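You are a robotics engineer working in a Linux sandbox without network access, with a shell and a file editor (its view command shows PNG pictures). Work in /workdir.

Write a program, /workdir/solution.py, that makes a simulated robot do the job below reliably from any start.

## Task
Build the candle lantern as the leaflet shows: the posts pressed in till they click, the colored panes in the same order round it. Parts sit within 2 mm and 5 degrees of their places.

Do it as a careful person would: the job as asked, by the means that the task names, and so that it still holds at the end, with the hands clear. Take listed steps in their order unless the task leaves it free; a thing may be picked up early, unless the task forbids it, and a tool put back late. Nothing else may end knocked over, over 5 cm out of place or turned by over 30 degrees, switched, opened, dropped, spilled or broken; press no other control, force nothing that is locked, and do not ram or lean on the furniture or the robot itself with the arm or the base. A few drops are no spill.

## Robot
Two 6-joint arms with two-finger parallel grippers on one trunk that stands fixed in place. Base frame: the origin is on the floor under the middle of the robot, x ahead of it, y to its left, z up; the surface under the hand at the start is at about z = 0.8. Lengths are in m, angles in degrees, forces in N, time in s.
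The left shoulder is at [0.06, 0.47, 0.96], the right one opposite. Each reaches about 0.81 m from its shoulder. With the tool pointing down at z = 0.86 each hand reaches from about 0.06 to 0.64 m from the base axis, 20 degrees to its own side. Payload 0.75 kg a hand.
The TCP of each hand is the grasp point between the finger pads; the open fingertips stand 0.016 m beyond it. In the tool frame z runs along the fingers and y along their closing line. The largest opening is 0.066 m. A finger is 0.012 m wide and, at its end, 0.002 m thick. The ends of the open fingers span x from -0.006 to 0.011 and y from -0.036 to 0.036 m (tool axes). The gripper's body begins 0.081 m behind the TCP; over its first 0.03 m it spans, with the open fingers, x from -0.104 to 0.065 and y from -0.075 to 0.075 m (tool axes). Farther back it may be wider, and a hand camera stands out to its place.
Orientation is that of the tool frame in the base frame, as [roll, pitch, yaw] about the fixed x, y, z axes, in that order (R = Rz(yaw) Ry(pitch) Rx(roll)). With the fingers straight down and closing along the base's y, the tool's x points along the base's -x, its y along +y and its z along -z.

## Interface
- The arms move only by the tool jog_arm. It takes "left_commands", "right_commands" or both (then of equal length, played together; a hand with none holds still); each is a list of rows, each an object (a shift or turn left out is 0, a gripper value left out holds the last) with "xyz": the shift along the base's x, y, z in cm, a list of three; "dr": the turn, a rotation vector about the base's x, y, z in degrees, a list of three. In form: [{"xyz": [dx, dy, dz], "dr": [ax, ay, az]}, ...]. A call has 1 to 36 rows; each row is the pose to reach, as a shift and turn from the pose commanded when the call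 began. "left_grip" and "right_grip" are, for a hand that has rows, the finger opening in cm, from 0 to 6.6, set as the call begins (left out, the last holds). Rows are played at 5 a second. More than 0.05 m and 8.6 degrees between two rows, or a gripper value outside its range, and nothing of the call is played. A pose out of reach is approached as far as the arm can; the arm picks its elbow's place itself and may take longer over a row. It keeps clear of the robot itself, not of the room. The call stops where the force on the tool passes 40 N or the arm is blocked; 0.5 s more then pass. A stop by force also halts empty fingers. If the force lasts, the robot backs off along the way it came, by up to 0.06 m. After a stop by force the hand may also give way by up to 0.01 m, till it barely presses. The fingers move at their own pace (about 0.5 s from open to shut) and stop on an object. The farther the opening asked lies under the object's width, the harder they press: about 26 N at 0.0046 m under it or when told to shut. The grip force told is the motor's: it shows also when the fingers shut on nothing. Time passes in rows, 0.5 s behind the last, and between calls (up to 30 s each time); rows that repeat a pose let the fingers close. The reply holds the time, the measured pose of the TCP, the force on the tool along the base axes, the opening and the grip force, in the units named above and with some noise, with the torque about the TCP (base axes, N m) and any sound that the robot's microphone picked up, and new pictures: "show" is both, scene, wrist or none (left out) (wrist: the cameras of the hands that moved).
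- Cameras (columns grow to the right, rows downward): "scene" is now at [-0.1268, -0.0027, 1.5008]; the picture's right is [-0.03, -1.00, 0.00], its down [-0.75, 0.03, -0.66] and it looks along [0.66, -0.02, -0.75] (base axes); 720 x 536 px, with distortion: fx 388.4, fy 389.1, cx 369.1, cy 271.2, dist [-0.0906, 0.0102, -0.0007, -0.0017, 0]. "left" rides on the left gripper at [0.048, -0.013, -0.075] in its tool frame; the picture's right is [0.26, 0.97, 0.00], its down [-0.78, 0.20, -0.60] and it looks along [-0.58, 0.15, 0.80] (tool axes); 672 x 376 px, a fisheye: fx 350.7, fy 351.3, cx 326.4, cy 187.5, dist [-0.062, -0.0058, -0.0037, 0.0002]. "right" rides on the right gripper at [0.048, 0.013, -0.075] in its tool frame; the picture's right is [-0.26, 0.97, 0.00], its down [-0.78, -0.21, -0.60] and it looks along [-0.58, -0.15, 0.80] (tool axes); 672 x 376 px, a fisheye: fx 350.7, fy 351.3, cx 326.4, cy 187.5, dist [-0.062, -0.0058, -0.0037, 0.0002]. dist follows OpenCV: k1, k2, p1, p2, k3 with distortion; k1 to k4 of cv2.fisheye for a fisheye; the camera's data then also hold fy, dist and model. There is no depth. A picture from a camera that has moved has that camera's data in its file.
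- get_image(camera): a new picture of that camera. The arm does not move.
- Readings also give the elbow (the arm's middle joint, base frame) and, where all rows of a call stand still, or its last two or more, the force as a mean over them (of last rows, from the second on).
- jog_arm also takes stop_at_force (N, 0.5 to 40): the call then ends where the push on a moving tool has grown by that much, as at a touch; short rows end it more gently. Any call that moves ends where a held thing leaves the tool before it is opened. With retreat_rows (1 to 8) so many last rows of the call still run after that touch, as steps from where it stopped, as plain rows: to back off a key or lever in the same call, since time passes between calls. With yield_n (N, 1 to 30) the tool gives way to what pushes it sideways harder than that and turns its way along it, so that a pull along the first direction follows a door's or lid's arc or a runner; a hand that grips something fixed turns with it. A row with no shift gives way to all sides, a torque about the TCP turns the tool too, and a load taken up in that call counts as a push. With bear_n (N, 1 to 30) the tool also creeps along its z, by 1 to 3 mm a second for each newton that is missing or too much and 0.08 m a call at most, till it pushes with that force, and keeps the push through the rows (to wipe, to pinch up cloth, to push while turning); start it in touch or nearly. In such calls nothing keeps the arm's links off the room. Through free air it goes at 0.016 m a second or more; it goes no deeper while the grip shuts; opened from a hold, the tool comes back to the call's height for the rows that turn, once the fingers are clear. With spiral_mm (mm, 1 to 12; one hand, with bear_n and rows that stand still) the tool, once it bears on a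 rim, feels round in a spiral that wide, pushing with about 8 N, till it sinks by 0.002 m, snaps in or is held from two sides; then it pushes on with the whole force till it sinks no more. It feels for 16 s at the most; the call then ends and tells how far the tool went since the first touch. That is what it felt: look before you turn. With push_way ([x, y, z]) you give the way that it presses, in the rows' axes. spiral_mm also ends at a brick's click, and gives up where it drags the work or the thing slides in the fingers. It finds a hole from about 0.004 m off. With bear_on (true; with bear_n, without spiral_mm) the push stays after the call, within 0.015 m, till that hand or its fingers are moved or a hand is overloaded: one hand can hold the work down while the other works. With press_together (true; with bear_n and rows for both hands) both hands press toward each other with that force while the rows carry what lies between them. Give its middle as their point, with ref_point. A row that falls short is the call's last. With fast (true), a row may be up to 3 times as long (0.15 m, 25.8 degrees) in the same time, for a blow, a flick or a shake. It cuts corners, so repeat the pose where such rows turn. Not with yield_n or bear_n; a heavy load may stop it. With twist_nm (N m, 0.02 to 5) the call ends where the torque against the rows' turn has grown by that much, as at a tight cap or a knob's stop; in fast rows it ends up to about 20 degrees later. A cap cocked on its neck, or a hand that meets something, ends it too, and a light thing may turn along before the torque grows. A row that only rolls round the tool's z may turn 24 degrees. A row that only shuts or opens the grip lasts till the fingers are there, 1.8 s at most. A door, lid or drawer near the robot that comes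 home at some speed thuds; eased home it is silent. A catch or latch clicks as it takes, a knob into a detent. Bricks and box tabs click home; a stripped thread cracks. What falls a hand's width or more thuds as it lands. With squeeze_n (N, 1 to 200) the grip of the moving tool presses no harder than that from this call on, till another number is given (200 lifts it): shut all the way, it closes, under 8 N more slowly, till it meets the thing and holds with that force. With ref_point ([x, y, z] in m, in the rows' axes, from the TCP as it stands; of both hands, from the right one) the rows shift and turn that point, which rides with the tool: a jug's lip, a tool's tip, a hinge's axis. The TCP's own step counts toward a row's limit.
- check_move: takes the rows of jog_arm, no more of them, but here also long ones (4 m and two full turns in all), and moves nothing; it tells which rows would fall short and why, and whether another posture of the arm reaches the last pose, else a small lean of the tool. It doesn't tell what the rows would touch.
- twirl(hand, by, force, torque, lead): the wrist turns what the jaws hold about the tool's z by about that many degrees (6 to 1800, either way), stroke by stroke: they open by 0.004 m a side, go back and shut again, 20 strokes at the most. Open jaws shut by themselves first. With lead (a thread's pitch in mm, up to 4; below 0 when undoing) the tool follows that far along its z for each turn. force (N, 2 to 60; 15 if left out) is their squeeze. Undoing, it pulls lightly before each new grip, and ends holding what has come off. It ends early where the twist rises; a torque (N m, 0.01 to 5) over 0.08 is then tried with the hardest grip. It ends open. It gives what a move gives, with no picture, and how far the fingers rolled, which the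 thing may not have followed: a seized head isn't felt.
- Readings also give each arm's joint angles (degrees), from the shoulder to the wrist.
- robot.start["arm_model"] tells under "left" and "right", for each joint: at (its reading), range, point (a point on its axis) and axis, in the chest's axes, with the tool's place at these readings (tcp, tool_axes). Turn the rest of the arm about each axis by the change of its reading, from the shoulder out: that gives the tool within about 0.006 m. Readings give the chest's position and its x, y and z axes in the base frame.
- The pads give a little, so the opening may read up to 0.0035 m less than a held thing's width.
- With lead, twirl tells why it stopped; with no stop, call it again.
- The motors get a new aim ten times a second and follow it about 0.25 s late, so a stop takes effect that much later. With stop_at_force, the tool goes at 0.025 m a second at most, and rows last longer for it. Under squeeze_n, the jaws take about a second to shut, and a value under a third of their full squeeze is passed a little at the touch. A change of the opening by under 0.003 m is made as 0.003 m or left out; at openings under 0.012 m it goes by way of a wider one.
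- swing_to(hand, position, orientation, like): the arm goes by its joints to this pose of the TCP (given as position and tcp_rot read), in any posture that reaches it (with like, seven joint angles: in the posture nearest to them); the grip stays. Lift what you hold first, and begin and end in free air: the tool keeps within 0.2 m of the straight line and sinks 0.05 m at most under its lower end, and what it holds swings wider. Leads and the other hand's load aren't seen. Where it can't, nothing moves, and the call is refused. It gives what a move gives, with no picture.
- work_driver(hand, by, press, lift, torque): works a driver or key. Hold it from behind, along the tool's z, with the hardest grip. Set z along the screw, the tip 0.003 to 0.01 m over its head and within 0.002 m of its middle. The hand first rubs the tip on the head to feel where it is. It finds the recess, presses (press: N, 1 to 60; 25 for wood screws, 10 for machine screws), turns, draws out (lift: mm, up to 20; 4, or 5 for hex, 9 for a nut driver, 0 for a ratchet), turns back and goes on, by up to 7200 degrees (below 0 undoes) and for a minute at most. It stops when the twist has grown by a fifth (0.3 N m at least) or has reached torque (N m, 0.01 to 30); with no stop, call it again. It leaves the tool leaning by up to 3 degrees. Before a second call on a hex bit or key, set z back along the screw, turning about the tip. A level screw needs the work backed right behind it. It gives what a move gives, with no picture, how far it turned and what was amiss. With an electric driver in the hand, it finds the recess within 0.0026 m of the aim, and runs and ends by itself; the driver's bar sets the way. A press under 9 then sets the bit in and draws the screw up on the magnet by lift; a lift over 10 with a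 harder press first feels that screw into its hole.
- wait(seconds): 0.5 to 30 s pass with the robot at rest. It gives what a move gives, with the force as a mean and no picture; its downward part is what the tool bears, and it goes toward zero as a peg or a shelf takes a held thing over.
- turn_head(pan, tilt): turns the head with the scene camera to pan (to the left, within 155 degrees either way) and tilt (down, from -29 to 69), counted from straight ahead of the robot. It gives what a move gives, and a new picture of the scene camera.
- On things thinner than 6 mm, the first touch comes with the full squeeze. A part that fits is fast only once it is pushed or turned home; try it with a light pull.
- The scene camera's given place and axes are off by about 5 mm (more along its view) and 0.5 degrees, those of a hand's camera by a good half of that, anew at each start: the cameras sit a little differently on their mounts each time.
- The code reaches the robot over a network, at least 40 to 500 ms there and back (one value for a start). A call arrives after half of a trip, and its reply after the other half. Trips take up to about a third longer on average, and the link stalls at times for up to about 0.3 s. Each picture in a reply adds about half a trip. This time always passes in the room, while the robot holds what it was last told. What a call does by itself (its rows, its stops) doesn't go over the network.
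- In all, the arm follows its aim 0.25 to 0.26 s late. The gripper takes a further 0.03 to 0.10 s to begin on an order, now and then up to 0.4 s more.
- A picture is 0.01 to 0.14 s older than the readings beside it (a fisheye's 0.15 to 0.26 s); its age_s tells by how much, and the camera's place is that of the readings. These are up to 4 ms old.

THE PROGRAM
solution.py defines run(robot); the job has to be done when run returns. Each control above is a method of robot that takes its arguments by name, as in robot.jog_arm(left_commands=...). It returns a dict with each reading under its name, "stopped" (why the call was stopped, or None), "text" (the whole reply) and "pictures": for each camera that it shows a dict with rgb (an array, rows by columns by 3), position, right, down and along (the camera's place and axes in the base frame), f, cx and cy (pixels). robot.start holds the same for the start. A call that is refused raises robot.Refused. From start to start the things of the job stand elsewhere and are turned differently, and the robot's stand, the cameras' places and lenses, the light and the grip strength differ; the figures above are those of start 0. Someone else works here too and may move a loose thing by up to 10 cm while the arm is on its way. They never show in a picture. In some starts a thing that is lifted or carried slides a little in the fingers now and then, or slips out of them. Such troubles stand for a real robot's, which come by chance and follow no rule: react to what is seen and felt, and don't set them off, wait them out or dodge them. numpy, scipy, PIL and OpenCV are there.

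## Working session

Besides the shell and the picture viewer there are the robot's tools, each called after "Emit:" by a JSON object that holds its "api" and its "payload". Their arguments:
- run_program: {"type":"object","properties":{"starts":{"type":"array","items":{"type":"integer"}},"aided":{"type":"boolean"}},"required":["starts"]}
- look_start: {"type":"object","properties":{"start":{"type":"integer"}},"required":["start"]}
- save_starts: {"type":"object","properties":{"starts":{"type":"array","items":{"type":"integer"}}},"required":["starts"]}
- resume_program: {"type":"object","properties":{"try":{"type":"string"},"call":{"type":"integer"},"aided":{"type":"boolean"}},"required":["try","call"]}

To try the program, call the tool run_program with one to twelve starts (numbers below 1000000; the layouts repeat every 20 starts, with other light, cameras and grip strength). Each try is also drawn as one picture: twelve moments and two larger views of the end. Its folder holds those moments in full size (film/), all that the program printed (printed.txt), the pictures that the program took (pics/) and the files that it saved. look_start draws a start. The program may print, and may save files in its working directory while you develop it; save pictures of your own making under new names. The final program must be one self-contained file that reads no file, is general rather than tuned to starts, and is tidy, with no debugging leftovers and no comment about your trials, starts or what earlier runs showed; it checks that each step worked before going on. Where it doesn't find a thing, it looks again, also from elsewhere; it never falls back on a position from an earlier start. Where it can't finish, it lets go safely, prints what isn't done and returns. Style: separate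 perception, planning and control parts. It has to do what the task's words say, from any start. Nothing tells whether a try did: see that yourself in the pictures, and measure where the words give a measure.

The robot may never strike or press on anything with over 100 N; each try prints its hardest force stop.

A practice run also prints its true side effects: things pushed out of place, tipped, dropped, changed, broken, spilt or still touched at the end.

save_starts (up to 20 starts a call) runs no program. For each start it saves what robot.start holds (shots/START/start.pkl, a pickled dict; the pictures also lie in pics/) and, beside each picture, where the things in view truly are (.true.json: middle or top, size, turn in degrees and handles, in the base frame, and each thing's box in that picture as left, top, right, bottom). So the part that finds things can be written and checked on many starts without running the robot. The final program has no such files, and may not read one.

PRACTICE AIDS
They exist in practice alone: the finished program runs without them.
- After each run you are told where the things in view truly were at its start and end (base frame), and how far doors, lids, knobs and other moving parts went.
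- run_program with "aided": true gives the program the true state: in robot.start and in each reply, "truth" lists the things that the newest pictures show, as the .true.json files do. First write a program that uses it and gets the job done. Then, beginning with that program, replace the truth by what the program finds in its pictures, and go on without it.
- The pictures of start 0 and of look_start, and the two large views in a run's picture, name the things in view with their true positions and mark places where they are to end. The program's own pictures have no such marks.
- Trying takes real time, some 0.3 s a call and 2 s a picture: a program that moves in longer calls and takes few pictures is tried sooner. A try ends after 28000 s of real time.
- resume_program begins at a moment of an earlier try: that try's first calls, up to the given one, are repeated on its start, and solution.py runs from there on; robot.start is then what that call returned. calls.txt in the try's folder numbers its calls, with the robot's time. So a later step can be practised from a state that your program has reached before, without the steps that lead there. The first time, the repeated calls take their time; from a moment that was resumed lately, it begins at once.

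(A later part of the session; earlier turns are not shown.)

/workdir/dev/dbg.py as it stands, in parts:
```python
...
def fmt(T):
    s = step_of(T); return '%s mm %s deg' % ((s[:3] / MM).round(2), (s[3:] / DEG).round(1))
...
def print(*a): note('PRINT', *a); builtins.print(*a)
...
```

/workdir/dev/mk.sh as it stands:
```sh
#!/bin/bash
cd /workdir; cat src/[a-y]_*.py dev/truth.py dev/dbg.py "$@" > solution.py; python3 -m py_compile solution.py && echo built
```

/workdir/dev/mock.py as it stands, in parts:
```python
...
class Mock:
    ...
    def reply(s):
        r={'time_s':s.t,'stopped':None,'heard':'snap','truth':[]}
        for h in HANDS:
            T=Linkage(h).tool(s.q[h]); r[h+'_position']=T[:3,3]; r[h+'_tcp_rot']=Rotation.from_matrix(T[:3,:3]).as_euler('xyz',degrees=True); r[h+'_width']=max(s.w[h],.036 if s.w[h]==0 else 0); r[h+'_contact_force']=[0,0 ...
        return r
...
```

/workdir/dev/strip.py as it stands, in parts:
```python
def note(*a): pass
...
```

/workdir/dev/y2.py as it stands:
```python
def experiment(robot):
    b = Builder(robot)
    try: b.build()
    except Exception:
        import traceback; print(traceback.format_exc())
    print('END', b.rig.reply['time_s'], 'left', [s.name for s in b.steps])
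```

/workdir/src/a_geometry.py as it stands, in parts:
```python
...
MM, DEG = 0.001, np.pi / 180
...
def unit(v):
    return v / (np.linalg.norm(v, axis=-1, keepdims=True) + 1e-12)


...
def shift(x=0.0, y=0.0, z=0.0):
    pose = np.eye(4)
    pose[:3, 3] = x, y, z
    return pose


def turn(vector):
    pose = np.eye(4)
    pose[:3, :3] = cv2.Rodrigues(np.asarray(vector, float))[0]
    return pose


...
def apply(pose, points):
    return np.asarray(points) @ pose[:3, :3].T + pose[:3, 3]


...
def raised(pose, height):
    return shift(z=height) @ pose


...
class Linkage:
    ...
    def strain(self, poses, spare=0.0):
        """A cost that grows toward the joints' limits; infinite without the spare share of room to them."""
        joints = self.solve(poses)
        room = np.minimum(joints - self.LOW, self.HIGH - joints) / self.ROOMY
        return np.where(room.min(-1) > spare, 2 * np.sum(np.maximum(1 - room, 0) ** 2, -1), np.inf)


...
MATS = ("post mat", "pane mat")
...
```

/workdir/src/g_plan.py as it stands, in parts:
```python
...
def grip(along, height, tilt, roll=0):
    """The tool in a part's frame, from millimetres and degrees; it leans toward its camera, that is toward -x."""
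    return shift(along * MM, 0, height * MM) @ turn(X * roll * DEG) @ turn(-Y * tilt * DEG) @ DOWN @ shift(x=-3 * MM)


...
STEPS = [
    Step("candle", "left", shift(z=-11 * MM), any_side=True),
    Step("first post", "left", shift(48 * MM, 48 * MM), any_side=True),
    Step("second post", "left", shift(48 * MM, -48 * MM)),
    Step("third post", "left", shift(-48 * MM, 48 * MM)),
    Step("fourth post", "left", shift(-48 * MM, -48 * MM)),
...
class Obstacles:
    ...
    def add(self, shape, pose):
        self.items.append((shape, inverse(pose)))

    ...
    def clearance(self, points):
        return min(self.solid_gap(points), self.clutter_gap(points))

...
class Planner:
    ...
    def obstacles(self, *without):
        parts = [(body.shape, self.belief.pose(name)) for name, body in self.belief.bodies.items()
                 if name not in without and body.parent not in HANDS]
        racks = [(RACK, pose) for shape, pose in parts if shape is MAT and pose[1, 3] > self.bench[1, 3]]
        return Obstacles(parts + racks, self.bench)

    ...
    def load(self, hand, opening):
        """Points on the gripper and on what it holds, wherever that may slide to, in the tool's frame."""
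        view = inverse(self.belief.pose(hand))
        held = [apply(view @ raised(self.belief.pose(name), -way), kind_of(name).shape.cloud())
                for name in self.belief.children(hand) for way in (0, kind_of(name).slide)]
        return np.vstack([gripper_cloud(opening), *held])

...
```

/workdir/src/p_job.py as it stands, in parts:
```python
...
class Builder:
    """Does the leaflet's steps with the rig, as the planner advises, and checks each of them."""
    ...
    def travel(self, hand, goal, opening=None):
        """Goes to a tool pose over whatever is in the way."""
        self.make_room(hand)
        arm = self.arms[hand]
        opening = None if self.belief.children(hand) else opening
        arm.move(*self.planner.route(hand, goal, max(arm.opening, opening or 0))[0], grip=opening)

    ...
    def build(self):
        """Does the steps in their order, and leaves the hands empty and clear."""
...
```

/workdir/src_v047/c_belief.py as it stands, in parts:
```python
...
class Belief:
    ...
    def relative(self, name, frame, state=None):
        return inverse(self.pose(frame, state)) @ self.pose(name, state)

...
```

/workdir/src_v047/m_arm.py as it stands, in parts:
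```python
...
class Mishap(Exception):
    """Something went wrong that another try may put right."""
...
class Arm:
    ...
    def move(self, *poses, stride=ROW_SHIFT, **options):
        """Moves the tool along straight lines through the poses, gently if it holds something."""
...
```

```bash
cd /workdir && cut -c1-220 runs/051_start146/out.txt
```

```text
  look 3 left 
  look 3 right 
===== candle
survey {'post mat': ['[477.43 239.89 808.  ] mm [0. 0. 0.] deg'], 'pane mat': ['[ 476.07 -340.78  808.  ] mm [ 0.  0. -1.] deg'], 'plinth': ['[441.97  -5.88 818.  ] mm [ 0.   0.  10.5] deg'], 'top': ['[ 498.59 -243.11  8
view left cam [-0.1   0.1   0.23] tilt 0
  look 9 left plinth:234/1.00 post mat:60/0.98 pane mat:62/0.69
view left cam [-0.01  0.13  0.24] tilt 0
  look 11 left plinth:220/0.98 post mat:73/1.00 pane mat:93/0.72
view left cam [-0.11  0.08  0.23] tilt 0
  look 13 left candle:53/0.98 first post:103/0.91 second post:10/0.00
ends [0.66 0.25]
view left cam [-0.03  0.13  0.23] tilt 0
  look 15 left candle:55/0.96 first post:151/0.93 second post:93/0.92
ends [0.62 0.27]
inspected 2 [476.85 116.12 826.03] mm [ 34.9  89.9 -31.8] deg
hold candle [-15.64  -7.3   24.  ] mm [ 75.7 -58.1 -58.1] deg tilt 90
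  look 17 left candle:77/0.95 first post:10/0.00 second post:0/0.00
  look 19 left candle:103/0.98 first post:1/0.00 second post:0/0.00
reach candle [ 0.03 -0.82  1.95] mm [ 0.2 -0.  -0.2] deg
gripped #21 t170 F [-6.6, 6.6, 0.1] w 0.0472 
  look 23 left candle:139/0.85
held [-2.05 -0.22 -0.03] mm [ 0.8 -0.4  0.4] deg
rest [441.11 297.26 828.24] mm [-81.1  46.4  46.9] deg
  look 27 left candle:143/0.84 post mat:76/0.99 pane mat:0/0.00
set down #29 t199 F [0.6, -0.2, 0.2] w 0.0472 
[ 2.05 -0.29 -0.33] mm [ 0.  -0.1 -0.1] deg
view left cam [-0.13  0.04  0.24] tilt 0
  look 34 left candle:67/1.00 third post:94/0.90 fourth post:98/0.98
ends [0.73 0.28]
view left cam [-0.07  0.11  0.23] tilt 0
  look 36 left candle:70/0.97 third post:144/0.92 fourth post:122/0.91
ends [0.79 0.31]
inspected 2 [443.98 297.69 826.97] mm [-83.9  47.8  46.2] deg
hold candle [-3.03 -1.75 34.6 ] mm [ 15.7 -58.6  27.2] deg tilt 60
  look 39 left candle:108/0.96 third post:0/0.00 fourth post:149/0.93
  look 41 left candle:121/0.91 third post:0/0.00 fourth post:108/0.96
reach candle [0.54 0.13 0.44] mm [-0.1  0.2 -0.3] deg
gripped #43 t233 F [-1.9, -0.7, 0.5] w 0.0376 
  look 45 left candle:132/0.83
held [11.93  7.27 -1.69] mm [ 0.9 -0.3 -0. ] deg
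view right cam [-0.02 -0.24  0.2 ] tilt 20
  look 50 right plinth:150/0.99
  slide candle [143, 112, 107, 107, 105, 101, 107, 105, -57] [Sighting(points=47, match=0.9361702127659575), Sighting(points=130, match=0.7384615384615385), Sighting(points=46, match=0.9347826086956522)] [-4.99 -0.   13.
  look 55 right plinth:147/0.99 candle:48/0.96
  look 56 left candle:131/0.79 plinth:116/0.95
  look 58 right plinth:141/1.00 candle:46/0.93
  look 59 left candle:136/0.80 plinth:143/0.99
  hover [[1.83, 0.7, 9.86], [1.83, 0.7, 9.86]] side 5.40 dq [-0.4  -0.63 -0.13  2.56 -0.52 -1.18]
  look 61 right plinth:140/0.99 candle:45/0.96
  look 62 left candle:132/0.71 plinth:172/0.97
  hover [[-1.07, -1.34, 3.87], [-1.07, -1.34, 3.87]] side 2.20 dq [ 0.15  0.54 -0.37 -1.11  0.67  0.33]
  look 64 right plinth:138/0.98 candle:44/0.95
  look 65 left candle:130/0.77 plinth:158/0.98
  hover [[1.09, 0.38, 4.88], [1.09, 0.38, 4.88]] side 1.22 dq [ 0.1   0.1   0.15  0.   -0.    0.31]
  look 67 right plinth:138/0.99 candle:44/0.93
  look 68 left candle:131/0.79 plinth:171/0.95
  hover [[0.55, 0.14, 3.53], [0.55, 0.14, 3.53]] side 0.35 dq [ 0.02 -0.16  0.37  0.   -0.19  0.29]
  SINK [0. 0.] [[0.07, 0.5, -6.05], [0.07, 0.5, -6.05]] F [-1.6  5.4  1.2] free 1.4 q [ 70.32  57.78  54.76 -66.69  68.8  107.99]
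  look 70 right plinth:136/0.99 candle:35/0.91
  look 71 left candle:90/0.88 plinth:217/0.96
  seen [[0.35, 0.66, -6.32], [0.35, 0.66, -6.32]]
lowered #71 t290 F [-1.6, 5.4, 1.2] w 0.0347 
[[0.35, 0.66, -6.32], [0.35, 0.66, -6.32]] release 0.0
  look 73 right plinth:137/0.99 candle:33/0.85
  look 74 left candle:84/0.85 plinth:226/0.92
lowered #74 t293 F [-5.4, 10.9, 2.3] w 0.0347 
[[0.65, 0.89, -10.8], [0.65, 0.89, -10.8]] release 0.0
  look 78 right plinth:183/0.98 candle:41/0.90
RESULT candle Sighting(points=41, match=0.9024390243902439) [-0.04  0.3  -0.19] mm [-0.1  0.4  0. ] deg ('true', [0.45, -0.014, 0.831], 27.0, 0, ('rel', [-0.0, 0.0, -11.0]))
===== first post
PRINT END 299.8 left ['first post']
```

```bash
cd /workdir && cat > dev/y9.py <<'E'
def experiment(robot):
    """lets the candle fall over once, on its way or before the rack, to practise the recovery"""
    b = Builder(robot)
    class Enough(Exception): pass
    real_do = b.do
    def do(step, again):
        if STEPS.index(step) >= 1: raise Enough
        real_do(step, again)
    b.do = do
    real, dropped, rnd = b.carry, set(), np.random.default_rng(int(robot.start['left_position'][0] * 1e4))
    def carry(step, seat):
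        if not dropped:
            dropped.add(step.name); arm = b.arms[step.hand]; B = b.belief
            held = B.relative(step.hand, step.name); near_rack = rnd.random() < .6
            for _ in range(400):
                if near_rack: place = apply(B.pose(MATS[0]), (rnd.uniform(-.02, .015), rnd.uniform(-.15, .1), .03))
                else: place = np.r_[B.pose('plinth')[:2, 3] + rnd.uniform(.06, .11) * unit((B.pose('candle') - B.pose('plinth'))[:2, 3] + rnd.normal(0, .05, 2)), .845]
                a = rnd.uniform(0, 7)
                pose = shift(*place) @ turn(np.array([np.cos(a), np.sin(a), 0]) * rnd.uniform(45, 60) * DEG) @ turn(Z * rnd.uniform(0, 7))
                tool = pose @ held
                if np.isfinite(arm.linkage.strain(np.array([tool, raised(tool, .05)]), .2)).all() and b.planner.obstacles().clearance(apply(tool, b.planner.load(step.hand, .066))) > .004: break
            else: note('NO DROP'); return real(step, seat)
            b.travel(step.hand, tool)
            arm.grip(.066); arm.move(arm.tool @ shift(z=-.04)); arm.grip(0)
            note('DROPPED', step.name, fmt(arm.tool))
            raise Mishap('practice drop')
        return real(step, seat)
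    b.carry = carry
    try: b.build()
    except Enough: pass
    except Exception:
        import traceback; print(traceback.format_exc())
    print('END', b.rig.reply['time_s'], 'left', [s.name for s in b.steps][:1])
E
dev/mk.sh dev/y9.py
```

```text
built
```

Emit:
{"api": "run_program", "payload": {"starts": [3000,3002,3003,3004,3005,3006,3007,3011,3013,3014,3017,3019], "aided": true}}

```text
start 3000: the program ran to its end; ended at 266 s after 98 calls; force stops 0; side effects: none; picture: runs/052_start3000/film.png
truly, at the start (base frame, m): lantern plinth middle [0.378, 0.016, 0.809], turned 165.0 degrees; votive candle middle [0.39, 0.34, 0.832], turned 149.0 degrees; blue pane middle [0.342, -0.324, 0.857], turned -91.0 degrees; pink pane middle [0.442, -0.325, 0.857], turned -91.0 degrees; yellow pane middle [0.292, -0.323, 0.857], turned -91.0 degrees; green pane middle [0.392, -0.325, 0.857], turned -91.0 degrees; lantern top middle [0.332, -0.189, 0.836], turned -172.0 degrees; grooved post middle [0.44, 0.415, 0.87], turned -92.0 degrees; grooved post middle [0.438, 0.345, 0.87], turned -92.0 degrees; grooved post middle [0.436, 0.275, 0.87], turned -92.0 degrees; grooved post middle [0.434, 0.205, 0.87], turned -92.0 degrees; pane board middle [0.368, -0.259, 0.81], turned -91.0 degrees; self-inking stamp middle [0.55, 0.17, 0.835], turned -90.0 degrees; post board middle [0.382, 0.311, 0.81], turned -92.0 degrees; open ink pad middle [0.555, 0.06, 0.807], turned -90.0 degrees; rubber stamp middle [0.55, 0.25, 0.834], turned -90.0 degrees
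truly, at the end (base frame, m): lantern plinth middle [0.346, 0.065, 0.809], turned 166.0 degrees; votive candle middle [0.346, 0.066, 0.831], turned -71.0 degrees; blue pane middle [0.342, -0.324, 0.857], turned -91.0 degrees; pink pane middle [0.442, -0.325, 0.857], turned -91.0 degrees; yellow pane middle [0.292, -0.323, 0.857], turned -91.0 degrees; green pane middle [0.392, -0.325, 0.857], turned -91.0 degrees; lantern top middle [0.332, -0.189, 0.836], turned -172.0 degrees; grooved post middle [0.44, 0.415, 0.87], turned -92.0 degrees; grooved post middle [0.438, 0.345, 0.87], turned -92.0 degrees; grooved post middle [0.436, 0.275, 0.87], turned -92.0 degrees; grooved post middle [0.434, 0.205, 0.87], turned -92.0 degrees; open ink pad middle [0.555, 0.06, 0.807], turned -90.0 degrees; pane board middle [0.368, -0.259, 0.81], turned -91.0 degrees; self-inking stamp middle [0.55, 0.17, 0.835], turned -90.0 degrees; post board middle [0.382, 0.311, 0.81], turned -92.0 degrees; rubber stamp middle [0.55, 0.25, 0.834], turned -90.0 degrees
While fitting the candle: practice drop.
END 266.0 left ['first post']

start 3002: the program ran to its end; ended at 282 s after 105 calls; force stops 0; side effects: none; picture: runs/052_start3002/film.png
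truly, at the start (base frame, m): lantern plinth middle [0.344, 0.0, 0.809], turned -109.0 degrees; votive candle middle [0.478, 0.086, 0.829], turned -142.0 degrees; blue pane middle [0.338, -0.388, 0.857], turned -95.0 degrees; pink pane middle [0.437, -0.396, 0.857], turned -95.0 degrees; yellow pane middle [0.288, -0.384, 0.857], turned -95.0 degrees; green pane middle [0.387, -0.392, 0.857], turned -95.0 degrees; lantern top middle [0.374, -0.243, 0.836], turned -95.0 degrees; grooved post middle [0.435, 0.365, 0.87], turned -90.0 degrees; grooved post middle [0.435, 0.295, 0.87], turned -90.0 degrees; grooved post middle [0.435, 0.225, 0.87], turned -90.0 degrees; grooved post middle [0.435, 0.155, 0.87], turned -90.0 degrees; self-inking stamp middle [0.55, 0.12, 0.835], turned -90.0 degrees; post board middle [0.38, 0.26, 0.81], turned -90.0 degrees; open ink pad middle [0.555, 0.01, 0.807], turned -90.0 degrees; rubber stamp middle [0.55, 0.2, 0.834], turned -90.0 degrees; pane board middle [0.368, -0.325, 0.81], turned -95.0 degrees
truly, at the end (base frame, m): lantern plinth middle [0.336, 0.018, 0.809], turned -95.0 degrees; votive candle middle [0.335, 0.017, 0.831], turned 12.0 degrees; blue pane middle [0.338, -0.388, 0.857], turned -95.0 degrees; pink pane middle [0.437, -0.396, 0.857], turned -95.0 degrees; yellow pane middle [0.288, -0.384, 0.857], turned -95.0 degrees; green pane middle [0.387, -0.392, 0.857], turned -95.0 degrees; lantern top middle [0.374, -0.243, 0.836], turned -95.0 degrees; grooved post middle [0.435, 0.365, 0.87], turned -90.0 degrees; grooved post middle [0.435, 0.295, 0.87], turned -90.0 degrees; grooved post middle [0.435, 0.225, 0.87], turned -90.0 degrees; grooved post middle [0.435, 0.155, 0.87], turned -90.0 degrees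; pane board middle [0.368, -0.325, 0.81], turned -95.0 degrees; open ink pad middle [0.555, 0.01, 0.807], turned -90.0 degrees; leaflet middle [0.608, -0.29, 0.933], turned -90.0 degrees; post board middle [0.38, 0.26, 0.81], turned -90.0 degrees; self-inking stamp middle [0.55, 0.12, 0.835], turned -90.0 degrees
While fitting the candle: practice drop.
END 281.8 left ['first post']

start 3003: the program ran to its end; ended at 270 s after 90 calls; force stops 0; side effects: none; picture: runs/052_start3003/film.png
truly, at the start (base frame, m): lantern plinth middle [0.369, 0.091, 0.809], turned -1.0 degrees; votive candle middle [0.38, 0.504, 0.832], turned -63.0 degrees; blue pane middle [0.35, -0.294, 0.857], turned -93.0 degrees; pink pane middle [0.449, -0.3, 0.857], turned -93.0 degrees; yellow pane middle [0.3, -0.292, 0.857], turned -93.0 degrees; green pane middle [0.399, -0.297, 0.857], turned -93.0 degrees; lantern top middle [0.336, -0.107, 0.836], turned 99.0 degrees; grooved post middle [0.429, 0.454, 0.87], turned -88.0 degrees; grooved post middle [0.432, 0.384, 0.87], turned -88.0 degrees; grooved post middle [0.435, 0.314, 0.87], turned -88.0 degrees; grooved post middle [0.437, 0.245, 0.87], turned -88.0 degrees; pane board middle [0.378, -0.231, 0.81], turned -93.0 degrees; post board middle [0.378, 0.347, 0.81], turned -88.0 degrees; self-inking stamp middle [0.55, 0.22, 0.835], turned -90.0 degrees; open ink pad middle [0.555, 0.11, 0.807], turned -90.0 degrees; leaflet middle [0.608, -0.19, 0.933], turned -90.0 degrees
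truly, at the end (base frame, m): lantern plinth middle [0.369, 0.091, 0.809], turned -1.0 degrees; votive candle middle [0.367, 0.09, 0.831], turned -16.0 degrees; blue pane middle [0.35, -0.294, 0.857], turned -93.0 degrees; pink pane middle [0.449, -0.3, 0.857], turned -93.0 degrees; yellow pane middle [0.3, -0.292, 0.857], turned -93.0 degrees; green pane middle [0.399, -0.297, 0.857], turned -93.0 degrees; lantern top middle [0.336, -0.107, 0.836], turned 99.0 degrees; grooved post middle [0.429, 0.454, 0.87], turned -88.0 degrees; grooved post middle [0.432, 0.384, 0.87], turned -88.0 degrees; grooved post middle [0.435, 0.314, 0.87], turned -88.0 degrees; grooved post middle [0.437, 0.245, 0.87], turned -88.0 degrees; pane board middle [0.378, -0.231, 0.81], turned -93.0 degrees; leaflet middle [0.608, -0.19, 0.933], turned -90.0 degrees; open ink pad middle [0.555, 0.11, 0.807], turned -90.0 degrees; self-inking stamp middle [0.55, 0.22, 0.835], turned -90.0 degrees; post board middle [0.378, 0.347, 0.81], turned -88.0 degrees
While fitting the candle: practice drop.
END 269.6 left ['first post']

start 3004: the program ran to its end; ended at 425 s after 132 calls; force stops 0; side effects: none; picture: runs/052_start3004/film.png
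truly, at the start (base frame, m): lantern plinth middle [0.345, 0.08, 0.809], turned -114.0 degrees; votive candle middle [0.369, 0.306, 0.832], turned -104.0 degrees; blue pane middle [0.357, -0.27, 0.857], turned -89.0 degrees; pink pane middle [0.457, -0.269, 0.857], turned -89.0 degrees; yellow pane middle [0.307, -0.271, 0.857], turned -89.0 degrees; green pane middle [0.407, -0.269, 0.857], turned -89.0 degrees; lantern top middle [0.323, -0.105, 0.836], turned 135.0 degrees; grooved post middle [0.427, 0.495, 0.87], turned -91.0 degrees; grooved post middle [0.425, 0.425, 0.87], turned -91.0 degrees; grooved post middle [0.424, 0.355, 0.87], turned -91.0 degrees; grooved post middle [0.422, 0.285, 0.87], turned -91.0 degrees; pane board middle [0.381, -0.205, 0.81], turned -89.0 degrees; self-inking stamp middle [0.55, 0.22, 0.835], turned -90.0 degrees; open ink pad middle [0.555, 0.11, 0.807], turned -90.0 degrees; leaflet middle [0.608, -0.19, 0.933], turned -90.0 degrees; post board middle [0.369, 0.391, 0.81], turned -91.0 degrees
truly, at the end (base frame, m): lantern plinth middle [0.345, 0.08, 0.809], turned -114.0 degrees; votive candle middle [0.344, 0.079, 0.831], turned -94.0 degrees; blue pane middle [0.357, -0.27, 0.857], turned -89.0 degrees; pink pane middle [0.457, -0.269, 0.857], turned -89.0 degrees; yellow pane middle [0.307, -0.271, 0.857], turned -89.0 degrees; green pane middle [0.407, -0.269, 0.857], turned -89.0 degrees; lantern top middle [0.323, -0.105, 0.836], turned 135.0 degrees; grooved post middle [0.427, 0.495, 0.87], turned -91.0 degrees; grooved post middle [0.425, 0.425, 0.87], turned -91.0 degrees; grooved post middle [0.424, 0.355, 0.87], turned -91.0 degrees; grooved post middle [0.422, 0.285, 0.87], turned -91.0 degrees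; pane board middle [0.381, -0.205, 0.81], turned -89.0 degrees; open ink pad middle [0.555, 0.11, 0.807], turned -90.0 degrees; self-inking stamp middle [0.55, 0.22, 0.835], turned -90.0 degrees; leaflet middle [0.608, -0.19, 0.933], turned -90.0 degrees; rubber stamp middle [0.55, 0.3, 0.834], turned -90.0 degrees
While fitting the candle: practice drop.
While fitting the candle: the candle has been moved.
END 424.6 left ['first post']

start 3005: the program ran to its end; ended at 273 s after 86 calls; force stops 0; side effects: none; picture: runs/052_start3005/film.png
truly, at the start (base frame, m): lantern plinth middle [0.325, 0.027, 0.809], turned 176.0 degrees; votive candle middle [0.291, 0.442, 0.832], turned -27.0 degrees; blue pane middle [0.337, -0.339, 0.857], turned -95.0 degrees; pink pane middle [0.437, -0.348, 0.857], turned -95.0 degrees; yellow pane middle [0.288, -0.334, 0.857], turned -95.0 degrees; green pane middle [0.387, -0.343, 0.857], turned -95.0 degrees; lantern top middle [0.398, -0.142, 0.836], turned 87.0 degrees; grooved post middle [0.411, 0.45, 0.87], turned -89.0 degrees; grooved post middle [0.412, 0.38, 0.87], turned -89.0 degrees; grooved post middle [0.412, 0.31, 0.87], turned -89.0 degrees; grooved post middle [0.413, 0.24, 0.87], turned -89.0 degrees; pane board middle [0.369, -0.276, 0.81], turned -95.0 degrees; leaflet middle [0.608, -0.24, 0.933], turned -90.0 degrees; self-inking stamp middle [0.55, 0.17, 0.835], turned -90.0 degrees; open ink pad middle [0.555, 0.06, 0.807], turned -90.0 degrees; post board middle [0.357, 0.344, 0.81], turned -89.0 degrees
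truly, at the end (base frame, m): lantern plinth middle [0.325, 0.027, 0.809], turned 176.0 degrees; votive candle middle [0.324, 0.028, 0.831], turned 8.0 degrees; blue pane middle [0.337, -0.339, 0.857], turned -95.0 degrees; pink pane middle [0.437, -0.348, 0.857], turned -95.0 degrees; yellow pane middle [0.288, -0.334, 0.857], turned -95.0 degrees; green pane middle [0.387, -0.343, 0.857], turned -95.0 degrees; lantern top middle [0.398, -0.142, 0.836], turned 87.0 degrees; grooved post middle [0.411, 0.45, 0.87], turned -89.0 degrees; grooved post middle [0.412, 0.38, 0.87], turned -89.0 degrees; grooved post middle [0.412, 0.31, 0.87], turned -89.0 degrees; grooved post middle [0.413, 0.24, 0.87], turned -89.0 degrees; pane board middle [0.369, -0.276, 0.81], turned -95.0 degrees; leaflet middle [0.608, -0.24, 0.933], turned -90.0 degrees; open ink pad middle [0.555, 0.06, 0.807], turned -90.0 degrees; self-inking stamp middle [0.55, 0.17, 0.835], turned -90.0 degrees; rubber stamp middle [0.55, 0.25, 0.834], turned -90.0 degrees
While fitting the candle: practice drop.
END 272.9 left ['first post']

start 3006: the program ran to its end; ended at 342 s after 115 calls; force stops 0; side effects: none; picture: runs/052_start3006/film.png
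truly, at the start (base frame, m): lantern plinth middle [0.465, -0.051, 0.809], turned -168.0 degrees; votive candle middle [0.413, 0.131, 0.832], turned -179.0 degrees; blue pane middle [0.452, -0.414, 0.857], turned -93.0 degrees; pink pane middle [0.552, -0.42, 0.857], turned -93.0 degrees; yellow pane middle [0.402, -0.411, 0.857], turned -93.0 degrees; green pane middle [0.502, -0.417, 0.857], turned -93.0 degrees; lantern top middle [0.506, -0.252, 0.836], turned -64.0 degrees; grooved post middle [0.539, 0.339, 0.87], turned -90.0 degrees; grooved post middle [0.539, 0.269, 0.87], turned -90.0 degrees; grooved post middle [0.539, 0.199, 0.87], turned -90.0 degrees; grooved post middle [0.539, 0.129, 0.87], turned -90.0 degrees; card blank middle [0.67, 0.605, 0.8], turned -94.0 degrees; booklet middle [0.69, 0.765, 0.801], turned -87.0 degrees; gift tag middle [0.68, 0.465, 0.8], turned -84.0 degrees
truly, at the end (base frame, m): lantern plinth middle [0.456, -0.009, 0.809], turned -168.0 degrees; votive candle middle [0.457, -0.01, 0.831], turned -91.0 degrees; blue pane middle [0.452, -0.414, 0.857], turned -93.0 degrees; pink pane middle [0.552, -0.42, 0.857], turned -93.0 degrees; yellow pane middle [0.402, -0.411, 0.857], turned -93.0 degrees; green pane middle [0.502, -0.417, 0.857], turned -93.0 degrees; lantern top middle [0.506, -0.252, 0.836], turned -64.0 degrees; grooved post middle [0.539, 0.339, 0.87], turned -90.0 degrees; grooved post middle [0.539, 0.269, 0.87], turned -90.0 degrees; grooved post middle [0.539, 0.199, 0.87], turned -90.0 degrees; grooved post middle [0.539, 0.129, 0.87], turned -90.0 degrees; self-inking stamp middle [0.65, 0.07, 0.835], turned -90.0 degrees; post board middle [0.484, 0.234, 0.81], turned -90.0 degrees; open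 ink pad middle [0.655, -0.04, 0.807], turned -90.0 degrees; rubber stamp middle [0.65, 0.15, 0.834], turned -90.0 degrees; rubber stamp middle [0.65, 0.23, 0.834], turned -90.0 degrees
While fitting the candle: practice drop.
END 342.0 left ['first post']

start 3007: the program ran to its end; ended at 328 s after 111 calls; force stops 0; side effects: none; picture: runs/052_start3007/film.png
truly, at the start (base frame, m): lantern plinth middle [0.455, -0.069, 0.809], turned 14.0 degrees; votive candle middle [0.396, 0.137, 0.832], turned 32.0 degrees; blue pane middle [0.448, -0.444, 0.857], turned -88.0 degrees; pink pane middle [0.548, -0.441, 0.857], turned -88.0 degrees; yellow pane middle [0.398, -0.446, 0.857], turned -88.0 degrees; green pane middle [0.498, -0.443, 0.857], turned -88.0 degrees; lantern top middle [0.468, -0.297, 0.836], turned -88.0 degrees; grooved post middle [0.538, 0.328, 0.87], turned -91.0 degrees; grooved post middle [0.537, 0.258, 0.87], turned -91.0 degrees; grooved post middle [0.537, 0.188, 0.87], turned -91.0 degrees; grooved post middle [0.536, 0.118, 0.87], turned -91.0 degrees; pane board middle [0.471, -0.379, 0.81], turned -88.0 degrees; leaflet middle [0.708, -0.34, 0.933], turned -90.0 degrees; card blank middle [0.67, 0.605, 0.8], turned -94.0 degrees; booklet middle [0.69, 0.765, 0.801], turned -87.0 degrees; gift tag middle [0.68, 0.465, 0.8], turned -84.0 degrees
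truly, at the end (base frame, m): lantern plinth middle [0.432, -0.013, 0.809], turned -1.0 degrees; votive candle middle [0.433, -0.013, 0.831], turned -167.0 degrees; blue pane middle [0.448, -0.444, 0.857], turned -88.0 degrees; pink pane middle [0.548, -0.441, 0.857], turned -88.0 degrees; yellow pane middle [0.398, -0.446, 0.857], turned -88.0 degrees; green pane middle [0.498, -0.443, 0.857], turned -88.0 degrees; lantern top middle [0.468, -0.297, 0.836], turned -88.0 degrees; grooved post middle [0.538, 0.328, 0.87], turned -91.0 degrees; grooved post middle [0.537, 0.258, 0.87], turned -91.0 degrees; grooved post middle [0.537, 0.188, 0.87], turned -91.0 degrees; grooved post middle [0.536, 0.118, 0.87], turned -91.0 degrees; post board middle [0.482, 0.224, 0.81], turned -91.0 degrees; pane board middle [0.471, -0.379, 0.81], turned -88.0 degrees; self-inking stamp middle [0.65, 0.07, 0.835], turned -90.0 degrees; open ink pad middle [0.655, -0.04, 0.807], turned -90.0 degrees; rubber stamp middle [0.65, 0.15, 0.834], turned -90.0 degrees
While fitting the candle: the candle is not where it was.
While fitting the candle: practice drop.
END 327.3 left ['first post']

start 3011: the program ran to its end; ended at 534 s after 140 calls; force stops 0; side effects: lantern candle on the floor; picture: runs/052_start3011/film.png
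truly, at the start (base frame, m): lantern plinth middle [0.355, -0.042, 0.809], turned -101.0 degrees; votive candle middle [0.314, 0.208, 0.832], turned 125.0 degrees; blue pane middle [0.353, -0.391, 0.857], turned -93.0 degrees; pink pane middle [0.453, -0.397, 0.857], turned -93.0 degrees; yellow pane middle [0.303, -0.388, 0.857], turned -93.0 degrees; green pane middle [0.403, -0.394, 0.857], turned -93.0 degrees; lantern top middle [0.306, -0.25, 0.836], turned 93.0 degrees; grooved post middle [0.435, 0.326, 0.87], turned -90.0 degrees; grooved post middle [0.435, 0.256, 0.87], turned -90.0 degrees; grooved post middle [0.435, 0.186, 0.87], turned -90.0 degrees; grooved post middle [0.434, 0.116, 0.87], turned -90.0 degrees; self-inking stamp middle [0.55, 0.12, 0.835], turned -90.0 degrees; post board middle [0.38, 0.222, 0.81], turned -90.0 degrees; open ink pad middle [0.555, 0.01, 0.807], turned -90.0 degrees; rubber stamp middle [0.55, 0.2, 0.834], turned -90.0 degrees; pane board middle [0.382, -0.328, 0.81], turned -93.0 degrees
truly, at the end (base frame, m): lantern plinth middle [0.342, -0.014, 0.809], turned -94.0 degrees; blue pane middle [0.353, -0.391, 0.857], turned -93.0 degrees; pink pane middle [0.453, -0.397, 0.857], turned -93.0 degrees; yellow pane middle [0.303, -0.388, 0.857], turned -93.0 degrees; green pane middle [0.403, -0.394, 0.857], turned -93.0 degrees; lantern top middle [0.306, -0.25, 0.836], turned 93.0 degrees; grooved post middle [0.435, 0.326, 0.87], turned -90.0 degrees; grooved post middle [0.435, 0.256, 0.87], turned -90.0 degrees; grooved post middle [0.435, 0.186, 0.87], turned -90.0 degrees; grooved post middle [0.434, 0.116, 0.87], turned -90.0 degrees; card blank middle [0.57, 0.655, 0.8], turned -94.0 degrees; gift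 tag middle [0.58, 0.515, 0.8], turned -84.0 degrees; pane board middle [0.382, -0.328, 0.81], turned -93.0 degrees; gift tag middle [0.57, 0.435, 0.8], turned -95.0 degrees; paper creaser middle [0.574, 0.365, 0.803], turned -86.0 degrees
While fitting the candle: practice drop.
While fitting the candle: the candle cannot be found.
While fitting the candle: the candle cannot be found.
While fitting the candle: the candle cannot be found.
While fitting the candle: the candle cannot be found.
END 534.4 left ['candle']

start 3013: the program ran to its end; ended at 291 s after 96 calls; force stops 0; side effects: none; picture: runs/052_start3013/film.png
truly, at the start (base frame, m): lantern plinth middle [0.435, -0.005, 0.809], turned -20.0 degrees; votive candle middle [0.481, 0.228, 0.832], turned 147.0 degrees; blue pane middle [0.451, -0.341, 0.857], turned -87.0 degrees; pink pane middle [0.551, -0.336, 0.857], turned -87.0 degrees; yellow pane middle [0.401, -0.344, 0.857], turned -87.0 degrees; green pane middle [0.501, -0.339, 0.857], turned -87.0 degrees; lantern top middle [0.504, -0.197, 0.836], turned 15.0 degrees; grooved post middle [0.516, 0.431, 0.87], turned -86.0 degrees; grooved post middle [0.521, 0.361, 0.87], turned -86.0 degrees; grooved post middle [0.526, 0.292, 0.87], turned -86.0 degrees; grooved post middle [0.531, 0.222, 0.87], turned -86.0 degrees; pane board middle [0.472, -0.275, 0.81], turned -87.0 degrees; leaflet middle [0.708, -0.24, 0.933], turned -90.0 degrees; card blank middle [0.67, 0.705, 0.8], turned -94.0 degrees; gift tag middle [0.68, 0.565, 0.8], turned -84.0 degrees; gift tag middle [0.67, 0.485, 0.8], turned -95.0 degrees
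truly, at the end (base frame, m): lantern plinth middle [0.429, 0.081, 0.809], turned 3.0 degrees; votive candle middle [0.428, 0.081, 0.831], turned -12.0 degrees; blue pane middle [0.451, -0.341, 0.857], turned -87.0 degrees; pink pane middle [0.551, -0.336, 0.857], turned -87.0 degrees; yellow pane middle [0.401, -0.344, 0.857], turned -87.0 degrees; green pane middle [0.501, -0.339, 0.857], turned -87.0 degrees; lantern top middle [0.504, -0.197, 0.836], turned 15.0 degrees; grooved post middle [0.516, 0.431, 0.87], turned -86.0 degrees; grooved post middle [0.521, 0.361, 0.87], turned -86.0 degrees; grooved post middle [0.526, 0.292, 0.87], turned -86.0 degrees; grooved post middle [0.531, 0.222, 0.87], turned -86.0 degrees; open ink pad middle [0.655, 0.06, 0.807], turned -90.0 degrees; pane board middle [0.472, -0.275, 0.81], turned -87.0 degrees; post board middle [0.469, 0.323, 0.81], turned -86.0 degrees; self-inking stamp middle [0.65, 0.17, 0.835], turned -90.0 degrees; leaflet middle [0.708, -0.24, 0.933], turned -90.0 degrees
While fitting the candle: practice drop.
END 290.0 left ['first post']

start 3014: the program ran to its end; ended at 284 s after 84 calls; force stops 0; side effects: none; picture: runs/052_start3014/film.png
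truly, at the start (base frame, m): lantern plinth middle [0.443, -0.063, 0.809], turned 122.0 degrees; votive candle middle [0.469, 0.328, 0.832], turned -109.0 degrees; blue pane middle [0.455, -0.435, 0.857], turned -90.0 degrees; pink pane middle [0.555, -0.435, 0.857], turned -90.0 degrees; yellow pane middle [0.405, -0.435, 0.857], turned -90.0 degrees; green pane middle [0.505, -0.435, 0.857], turned -90.0 degrees; lantern top middle [0.4, -0.237, 0.836], turned 5.0 degrees; grooved post middle [0.536, 0.312, 0.87], turned -90.0 degrees; grooved post middle [0.536, 0.242, 0.87], turned -90.0 degrees; grooved post middle [0.536, 0.172, 0.87], turned -90.0 degrees; grooved post middle [0.536, 0.102, 0.87], turned -90.0 degrees; pane board middle [0.48, -0.37, 0.81], turned -90.0 degrees; card blank middle [0.67, 0.605, 0.8], turned -94.0 degrees; leaflet middle [0.708, -0.34, 0.933], turned -90.0 degrees; booklet middle [0.69, 0.765, 0.801], turned -87.0 degrees; gift tag middle [0.68, 0.465, 0.8], turned -84.0 degrees
truly, at the end (base frame, m): lantern plinth middle [0.443, -0.063, 0.809], turned 122.0 degrees; votive candle middle [0.444, -0.063, 0.831], turned -102.0 degrees; blue pane middle [0.455, -0.435, 0.857], turned -90.0 degrees; pink pane middle [0.555, -0.435, 0.857], turned -90.0 degrees; yellow pane middle [0.405, -0.435, 0.857], turned -90.0 degrees; green pane middle [0.505, -0.435, 0.857], turned -90.0 degrees; lantern top middle [0.4, -0.237, 0.836], turned 5.0 degrees; grooved post middle [0.536, 0.312, 0.87], turned -90.0 degrees; grooved post middle [0.536, 0.242, 0.87], turned -90.0 degrees; grooved post middle [0.536, 0.172, 0.87], turned -90.0 degrees; grooved post middle [0.536, 0.102, 0.87], turned -90.0 degrees; post board middle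 [0.481, 0.207, 0.81], turned -90.0 degrees; self-inking stamp middle [0.65, 0.07, 0.835], turned -90.0 degrees; open ink pad middle [0.655, -0.04, 0.807], turned -90.0 degrees; rubber stamp middle [0.65, 0.15, 0.834], turned -90.0 degrees; rubber stamp middle [0.65, 0.23, 0.834], turned -90.0 degrees
While fitting the candle: practice drop.
END 283.6 left ['first post']

start 3017: the program ran to its end; ended at 255 s after 98 calls; force stops 0; side effects: none; picture: runs/052_start3017/film.png
truly, at the start (base frame, m): lantern plinth middle [0.498, 0.087, 0.809], turned -24.0 degrees; votive candle middle [0.364, 0.262, 0.829], turned -156.0 degrees; blue pane middle [0.459, -0.26, 0.857], turned -89.0 degrees; pink pane middle [0.559, -0.258, 0.857], turned -89.0 degrees; yellow pane middle [0.409, -0.261, 0.857], turned -89.0 degrees; green pane middle [0.509, -0.259, 0.857], turned -89.0 degrees; lantern top middle [0.434, -0.117, 0.836], turned 39.0 degrees; grooved post middle [0.535, 0.465, 0.87], turned -90.0 degrees; grooved post middle [0.535, 0.395, 0.87], turned -90.0 degrees; grooved post middle [0.535, 0.325, 0.87], turned -90.0 degrees; grooved post middle [0.535, 0.255, 0.87], turned -90.0 degrees; card blank middle [0.67, 0.755, 0.8], turned -94.0 degrees; gift tag middle [0.68, 0.615, 0.8], turned -84.0 degrees; gift tag middle [0.67, 0.535, 0.8], turned -95.0 degrees
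truly, at the end (base frame, m): lantern plinth middle [0.463, 0.113, 0.809], turned -16.0 degrees; votive candle middle [0.462, 0.112, 0.831], turned 30.0 degrees; blue pane middle [0.459, -0.26, 0.857], turned -89.0 degrees; pink pane middle [0.559, -0.258, 0.857], turned -89.0 degrees; yellow pane middle [0.409, -0.261, 0.857], turned -89.0 degrees; green pane middle [0.509, -0.259, 0.857], turned -89.0 degrees; lantern top middle [0.434, -0.117, 0.836], turned 39.0 degrees; grooved post middle [0.535, 0.465, 0.87], turned -90.0 degrees; grooved post middle [0.535, 0.395, 0.87], turned -90.0 degrees; grooved post middle [0.535, 0.325, 0.87], turned -90.0 degrees; grooved post middle [0.535, 0.255, 0.87], turned -90.0 degrees; open ink pad middle [0.655, 0.11, 0.807], turned -90.0 degrees; self-inking stamp middle [0.65, 0.22, 0.835], turned -90.0 degrees; pane board middle [0.483, -0.194, 0.81], turned -89.0 degrees; post board middle [0.48, 0.36, 0.81], turned -90.0 degrees; rubber stamp middle [0.65, 0.3, 0.834], turned -90.0 degrees
While fitting the candle: practice drop.
END 254.4 left ['first post']

start 3019: the program ran to its end; ended at 291 s after 100 calls; force stops 0; side effects: none; picture: runs/052_start3019/film.png
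truly, at the start (base frame, m): lantern plinth middle [0.527, 0.084, 0.809], turned -27.0 degrees; votive candle middle [0.453, 0.225, 0.832], turned -140.0 degrees; blue pane middle [0.503, -0.279, 0.857], turned -88.0 degrees; pink pane middle [0.603, -0.275, 0.857], turned -88.0 degrees; yellow pane middle [0.453, -0.281, 0.857], turned -88.0 degrees; green pane middle [0.553, -0.277, 0.857], turned -88.0 degrees; lantern top middle [0.542, -0.09, 0.836], turned -6.0 degrees; grooved post middle [0.576, 0.475, 0.87], turned -90.0 degrees; grooved post middle [0.575, 0.405, 0.87], turned -90.0 degrees; grooved post middle [0.575, 0.335, 0.87], turned -90.0 degrees; grooved post middle [0.574, 0.265, 0.87], turned -90.0 degrees
truly, at the end (base frame, m): lantern plinth middle [0.485, 0.118, 0.809], turned 3.0 degrees; votive candle middle [0.484, 0.117, 0.831], turned -177.0 degrees; blue pane middle [0.503, -0.279, 0.857], turned -88.0 degrees; pink pane middle [0.603, -0.275, 0.857], turned -88.0 degrees; yellow pane middle [0.453, -0.281, 0.857], turned -88.0 degrees; green pane middle [0.553, -0.277, 0.857], turned -88.0 degrees; lantern top middle [0.542, -0.09, 0.836], turned -6.0 degrees; grooved post middle [0.576, 0.475, 0.87], turned -90.0 degrees; grooved post middle [0.575, 0.405, 0.87], turned -90.0 degrees; grooved post middle [0.575, 0.335, 0.87], turned -90.0 degrees; grooved post middle [0.574, 0.265, 0.87], turned -90.0 degrees; pane board middle [0.526, -0.213, 0.81], turned -88.0 degrees; open ink pad middle [0.705, 0.11, 0.807], turned -90.0 degrees; leaflet middle [0.758, -0.19, 0.933], turned -90.0 degrees; self-inking stamp middle [0.7, 0.22, 0.835], turned -90.0 degrees; post board middle [0.52, 0.371, 0.81], turned -90.0 degrees
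While fitting the candle: practice drop.
END 290.3 left ['first post']
```

```bash
cd /workdir; for s in 3000 3002 3003 3004 3005 3006 3007 3011 3013 3014 3017 3019; do echo "== $s"; sed -n '/DROPPED/,$p' runs/052_start$s/out.txt | grep -E '^(DROPPED|hold|rest|PRINT|inspected|recognised)' | cut -c1-90 | grep -v -E 'practice|END'; done; cat runs/052_start3007/out.txt | head -40 | cut -c1-150
```

```text
== 3000
DROPPED candle [324.85 111.3  886.35] mm [-112.    51.7  -27.6] deg
inspected 2 [389.72 145.88 805.41] mm [18.7 -0.2 -7.9] deg
hold candle [-0. -3. 42.] mm [ -0.  -0. -90.] deg tilt 0
== 3002
DROPPED candle [350.85 103.76 903.28] mm [156.7  24.7  38.6] deg
recognised [377.3  125.28 826.59] mm [ 120.7   19.6 -113.1] deg
inspected 2 [377.54 126.05 826.85] mm [ 120.4   19.5 -113.5] deg
hold candle [-3.5  0.  34.6] mm [  0. -60.   0.] deg tilt 60
== 3003
DROPPED candle [319.31 379.87 894.63] mm [-146.5    5.2  -42. ] deg
recognised [349.86 401.88 828.02] mm [ 108.7   37.7 -103.5] deg
recognised [349.7  398.8  828.27] mm [ 106.8   33.9 -107.4] deg
recognised [348.18 403.05 825.18] mm [ 108.4   36.6 -103.4] deg
inspected 2 [349.89 402.79 827.29] mm [ 109.1   36.7 -103.1] deg
hold candle [-3.5  0.  34.6] mm [  0. -60.   0.] deg tilt 60
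== 3004
DROPPED candle [325.37 315.43 875.92] mm [ 68.2 111.7  58.4] deg
recognised [404.31 316.08 827.79] mm [ 95.   53.2 -87.6] deg
inspected 2 [404.48 314.89 828.79] mm [ 95.2  53.6 -87.1] deg
hold candle [-4.88  0.   37.78] mm [  0. -68.   0.] deg tilt 68
rest [338.08 307.63 807.36] mm [ 0.2 -0.2 88.8] deg
recognised [339.45 310.29 806.45] mm [0.1 1.1 0. ] deg
inspected 2 [339.03 310.15 806.63] mm [0.1 1.1 0.1] deg
hold candle [ 0.  3. 42.] mm [ 0. -0. 90.] deg tilt 0
PRINT While fitting the candle: the candle has been moved.
inspected 2 [337.05 394.78 806.07] mm [ 0.3  0.8 -5. ] deg
hold candle [ 1.49  2.58 42.37] mm [ 3.7 -6.3 59.9] deg tilt 7
== 3005
DROPPED candle [317.17 374.24 886.51] mm [-120.6   48.5  -20.7] deg
inspected 2 [372.53 414.81 807.29] mm [ -0.2   0.4 -12. ] deg
hold candle [ 2.51  1.45 40.78] mm [  3.9 -14.7  29.8] deg tilt 15
== 3006
DROPPED candle [391.74 111.22 886.9 ] mm [-75.8 117.3 -61.4] deg
recognised [462.14  44.99 827.26] mm [-102.4   36.2  106.9] deg
recognised [441.68  80.3  827.27] mm [ 66.8  67.1 -70.5] deg
recognised [456.05  41.38 824.59] mm [-86.9  46.7 100.2] deg
recognised [441.83  70.14 806.66] mm [31.5 -2.   0.1] deg
inspected 2 [440.95  72.64 811.25] mm [33.1 -1.6  2.6] deg
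hold candle [-0.  -2.6 41.5] mm [-23.5 -23.5 -87.8] deg tilt 30
== 3007
DROPPED candle [385.29 120.04 892.21] mm [ 44.2 110.9  -9. ] deg
inspected 2 [414.53 103.37 827.68] mm [-118.1   26.   109.6] deg
hold candle [-3.5  0.  34.6] mm [  0. -60.   0.] deg tilt 60
== 3011
DROPPED candle [254.38  38.91 896.61] mm [  3.2 127.1  17.8] deg
PRINT While fitting the candle: the candle cannot be found.
recognised [ 552.57 -115.49  818.92] mm [  79.    32.7 -119.4] deg
PRINT While fitting the candle: the candle cannot be found.
PRINT While fitting the candle: the candle cannot be found.
PRINT While fitting the candle: the candle cannot be found.
== 3013
DROPPED candle [457.09 167.18 885.93] mm [-44.8 113.1  45.7] deg
inspected 2 [475.05 198.24 827.79] mm [ 91.   57.3 -84.9] deg
hold candle [-3.5  0.  34.6] mm [  0. -60.   0.] deg tilt 60
== 3014
DROPPED candle [416.34  69.72 885.23] mm [-132.6   63.6  -39.8] deg
inspected 2 [481.98 124.89 828.11] mm [-119.8   22.6  111.7] deg
hold candle [-3.5  0.  34.6] mm [  0. -60.   0.] deg tilt 60
== 3017
DROPPED candle [475.46 236.89 888.76] mm [-62.2 142.5  71.7] deg
inspected 2 [463.41 301.04 806.02] mm [  0.2   0.2 -10. ] deg
hold candle [ 2.51 -1.45 40.78] mm [ -3.9 -14.7 -29.8] deg tilt 15
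== 3019
DROPPED candle [452.49 446.06 889.67] mm [-145.9  -72.8  -70.6] deg
recognised [487.33 464.23 826.29] mm [ 115.1   28.6 -107. ] deg
inspected 2 [487.66 463.02 827.71] mm [ 115.    28.8 -106.9] deg
hold candle [-3.5  0.  34.6] mm [  0. -60.   0.] deg tilt 60
  look 0 left 
  look 0 right 
===== candle
survey {'post mat': ['[489.44 228.52 808.  ] mm [0. 0. 0.] deg'], 'pane mat': ['[ 478.42 -373.92  808.  ] mm [0. 0. 2.] deg'], 'plinth': ['[460.53 -64
view left cam [-0.13  0.15  0.24] tilt 10
  look 7 left plinth:206/1.00 post mat:71/0.99 pane mat:75/0.65
view left cam [-0.    0.2   0.24] tilt 10
  look 9 left plinth:177/0.99 post mat:41/1.00 pane mat:133/0.73
view left cam [-0.1   0.09  0.24] tilt 0
  look 11 left candle:67/0.88
ends [0.71 0.31]
view left cam [-0.03  0.13  0.23] tilt 0
  look 13 left candle:71/0.89
ends [0.73 0.41]
inspected 2 [395.43 136.8  806.74] mm [-0.4 -0.6  2. ] deg
stroke left plinth [-41.    3.4   8.5] mm [-23.5 -23.5 -87.8] deg [454.55 -67.28 817.82] mm [ -0.   -0.  104.2] deg [434.39  -6.44 818.  ] mm [ 0.   0
  look 15 left plinth:236/1.00
  look 17 left plinth:231/0.93
reach plinth [-0.12  1.04 -0.3 ] mm [ 0.   0.1 -0.1] deg
gripped #19 t59 F [-0.9, 1.9, 0.2] w 0.041 
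slid #20 t62 F [2.8, -5.1, 0.1] w 0.041 
[430.06 -10.54 818.  ] mm [ 0.   0.  88.8] deg
slid more #22 t64 F [1.9, -1.3, -0.5] w 0.041 
[430.28  -9.54 818.  ] mm [ 0.   0.  88.9] deg
view left cam [-0.09  0.1   0.23] tilt 0
  look 27 left plinth:230/0.98 post mat:70/0.94 pane mat:62/0.68
slid to [430.81 -11.92 817.93] mm [ 0.  -0.1 89.2] deg goal [434.39  -6.44 818.  ] mm [ 0.   0.  89.2] deg
hold candle [ 2.9   0.   40.78] mm [  0. -15.   0.] deg tilt 15
  look 29 left candle:108/0.10
PRINT While fitting the candle: the candle is not where it was.
===== candle
survey {'post mat': ['[489.43 228.52 808.  ] mm [0. 0. 0.] deg'], 'pane mat': ['[ 478.43 -373.92  808.  ] mm [0. 0. 2.] deg'], 'plinth': ['[437.94  -8
view left cam [-0.1   0.1   0.23] tilt 0
  look 35 left plinth:210/0.99 post mat:67/1.00 pane mat:61/0.67
view left cam [-0.13  0.01  0.24] tilt 0
  look 37 left plinth:234/0.99 post mat:139/1.00 pane mat:34/0.79
view left cam [-0.13  0.02  0.23] tilt 0
  look 39 left candle:69/0.84 second post:105/0.90 first post:97/0.86
ends [0.79 0.48]
view left cam [-0.09  0.1   0.23] tilt 0
```

```bash
cd /workdir && dev/mk.sh dev/y2.py
```

```text
built
```

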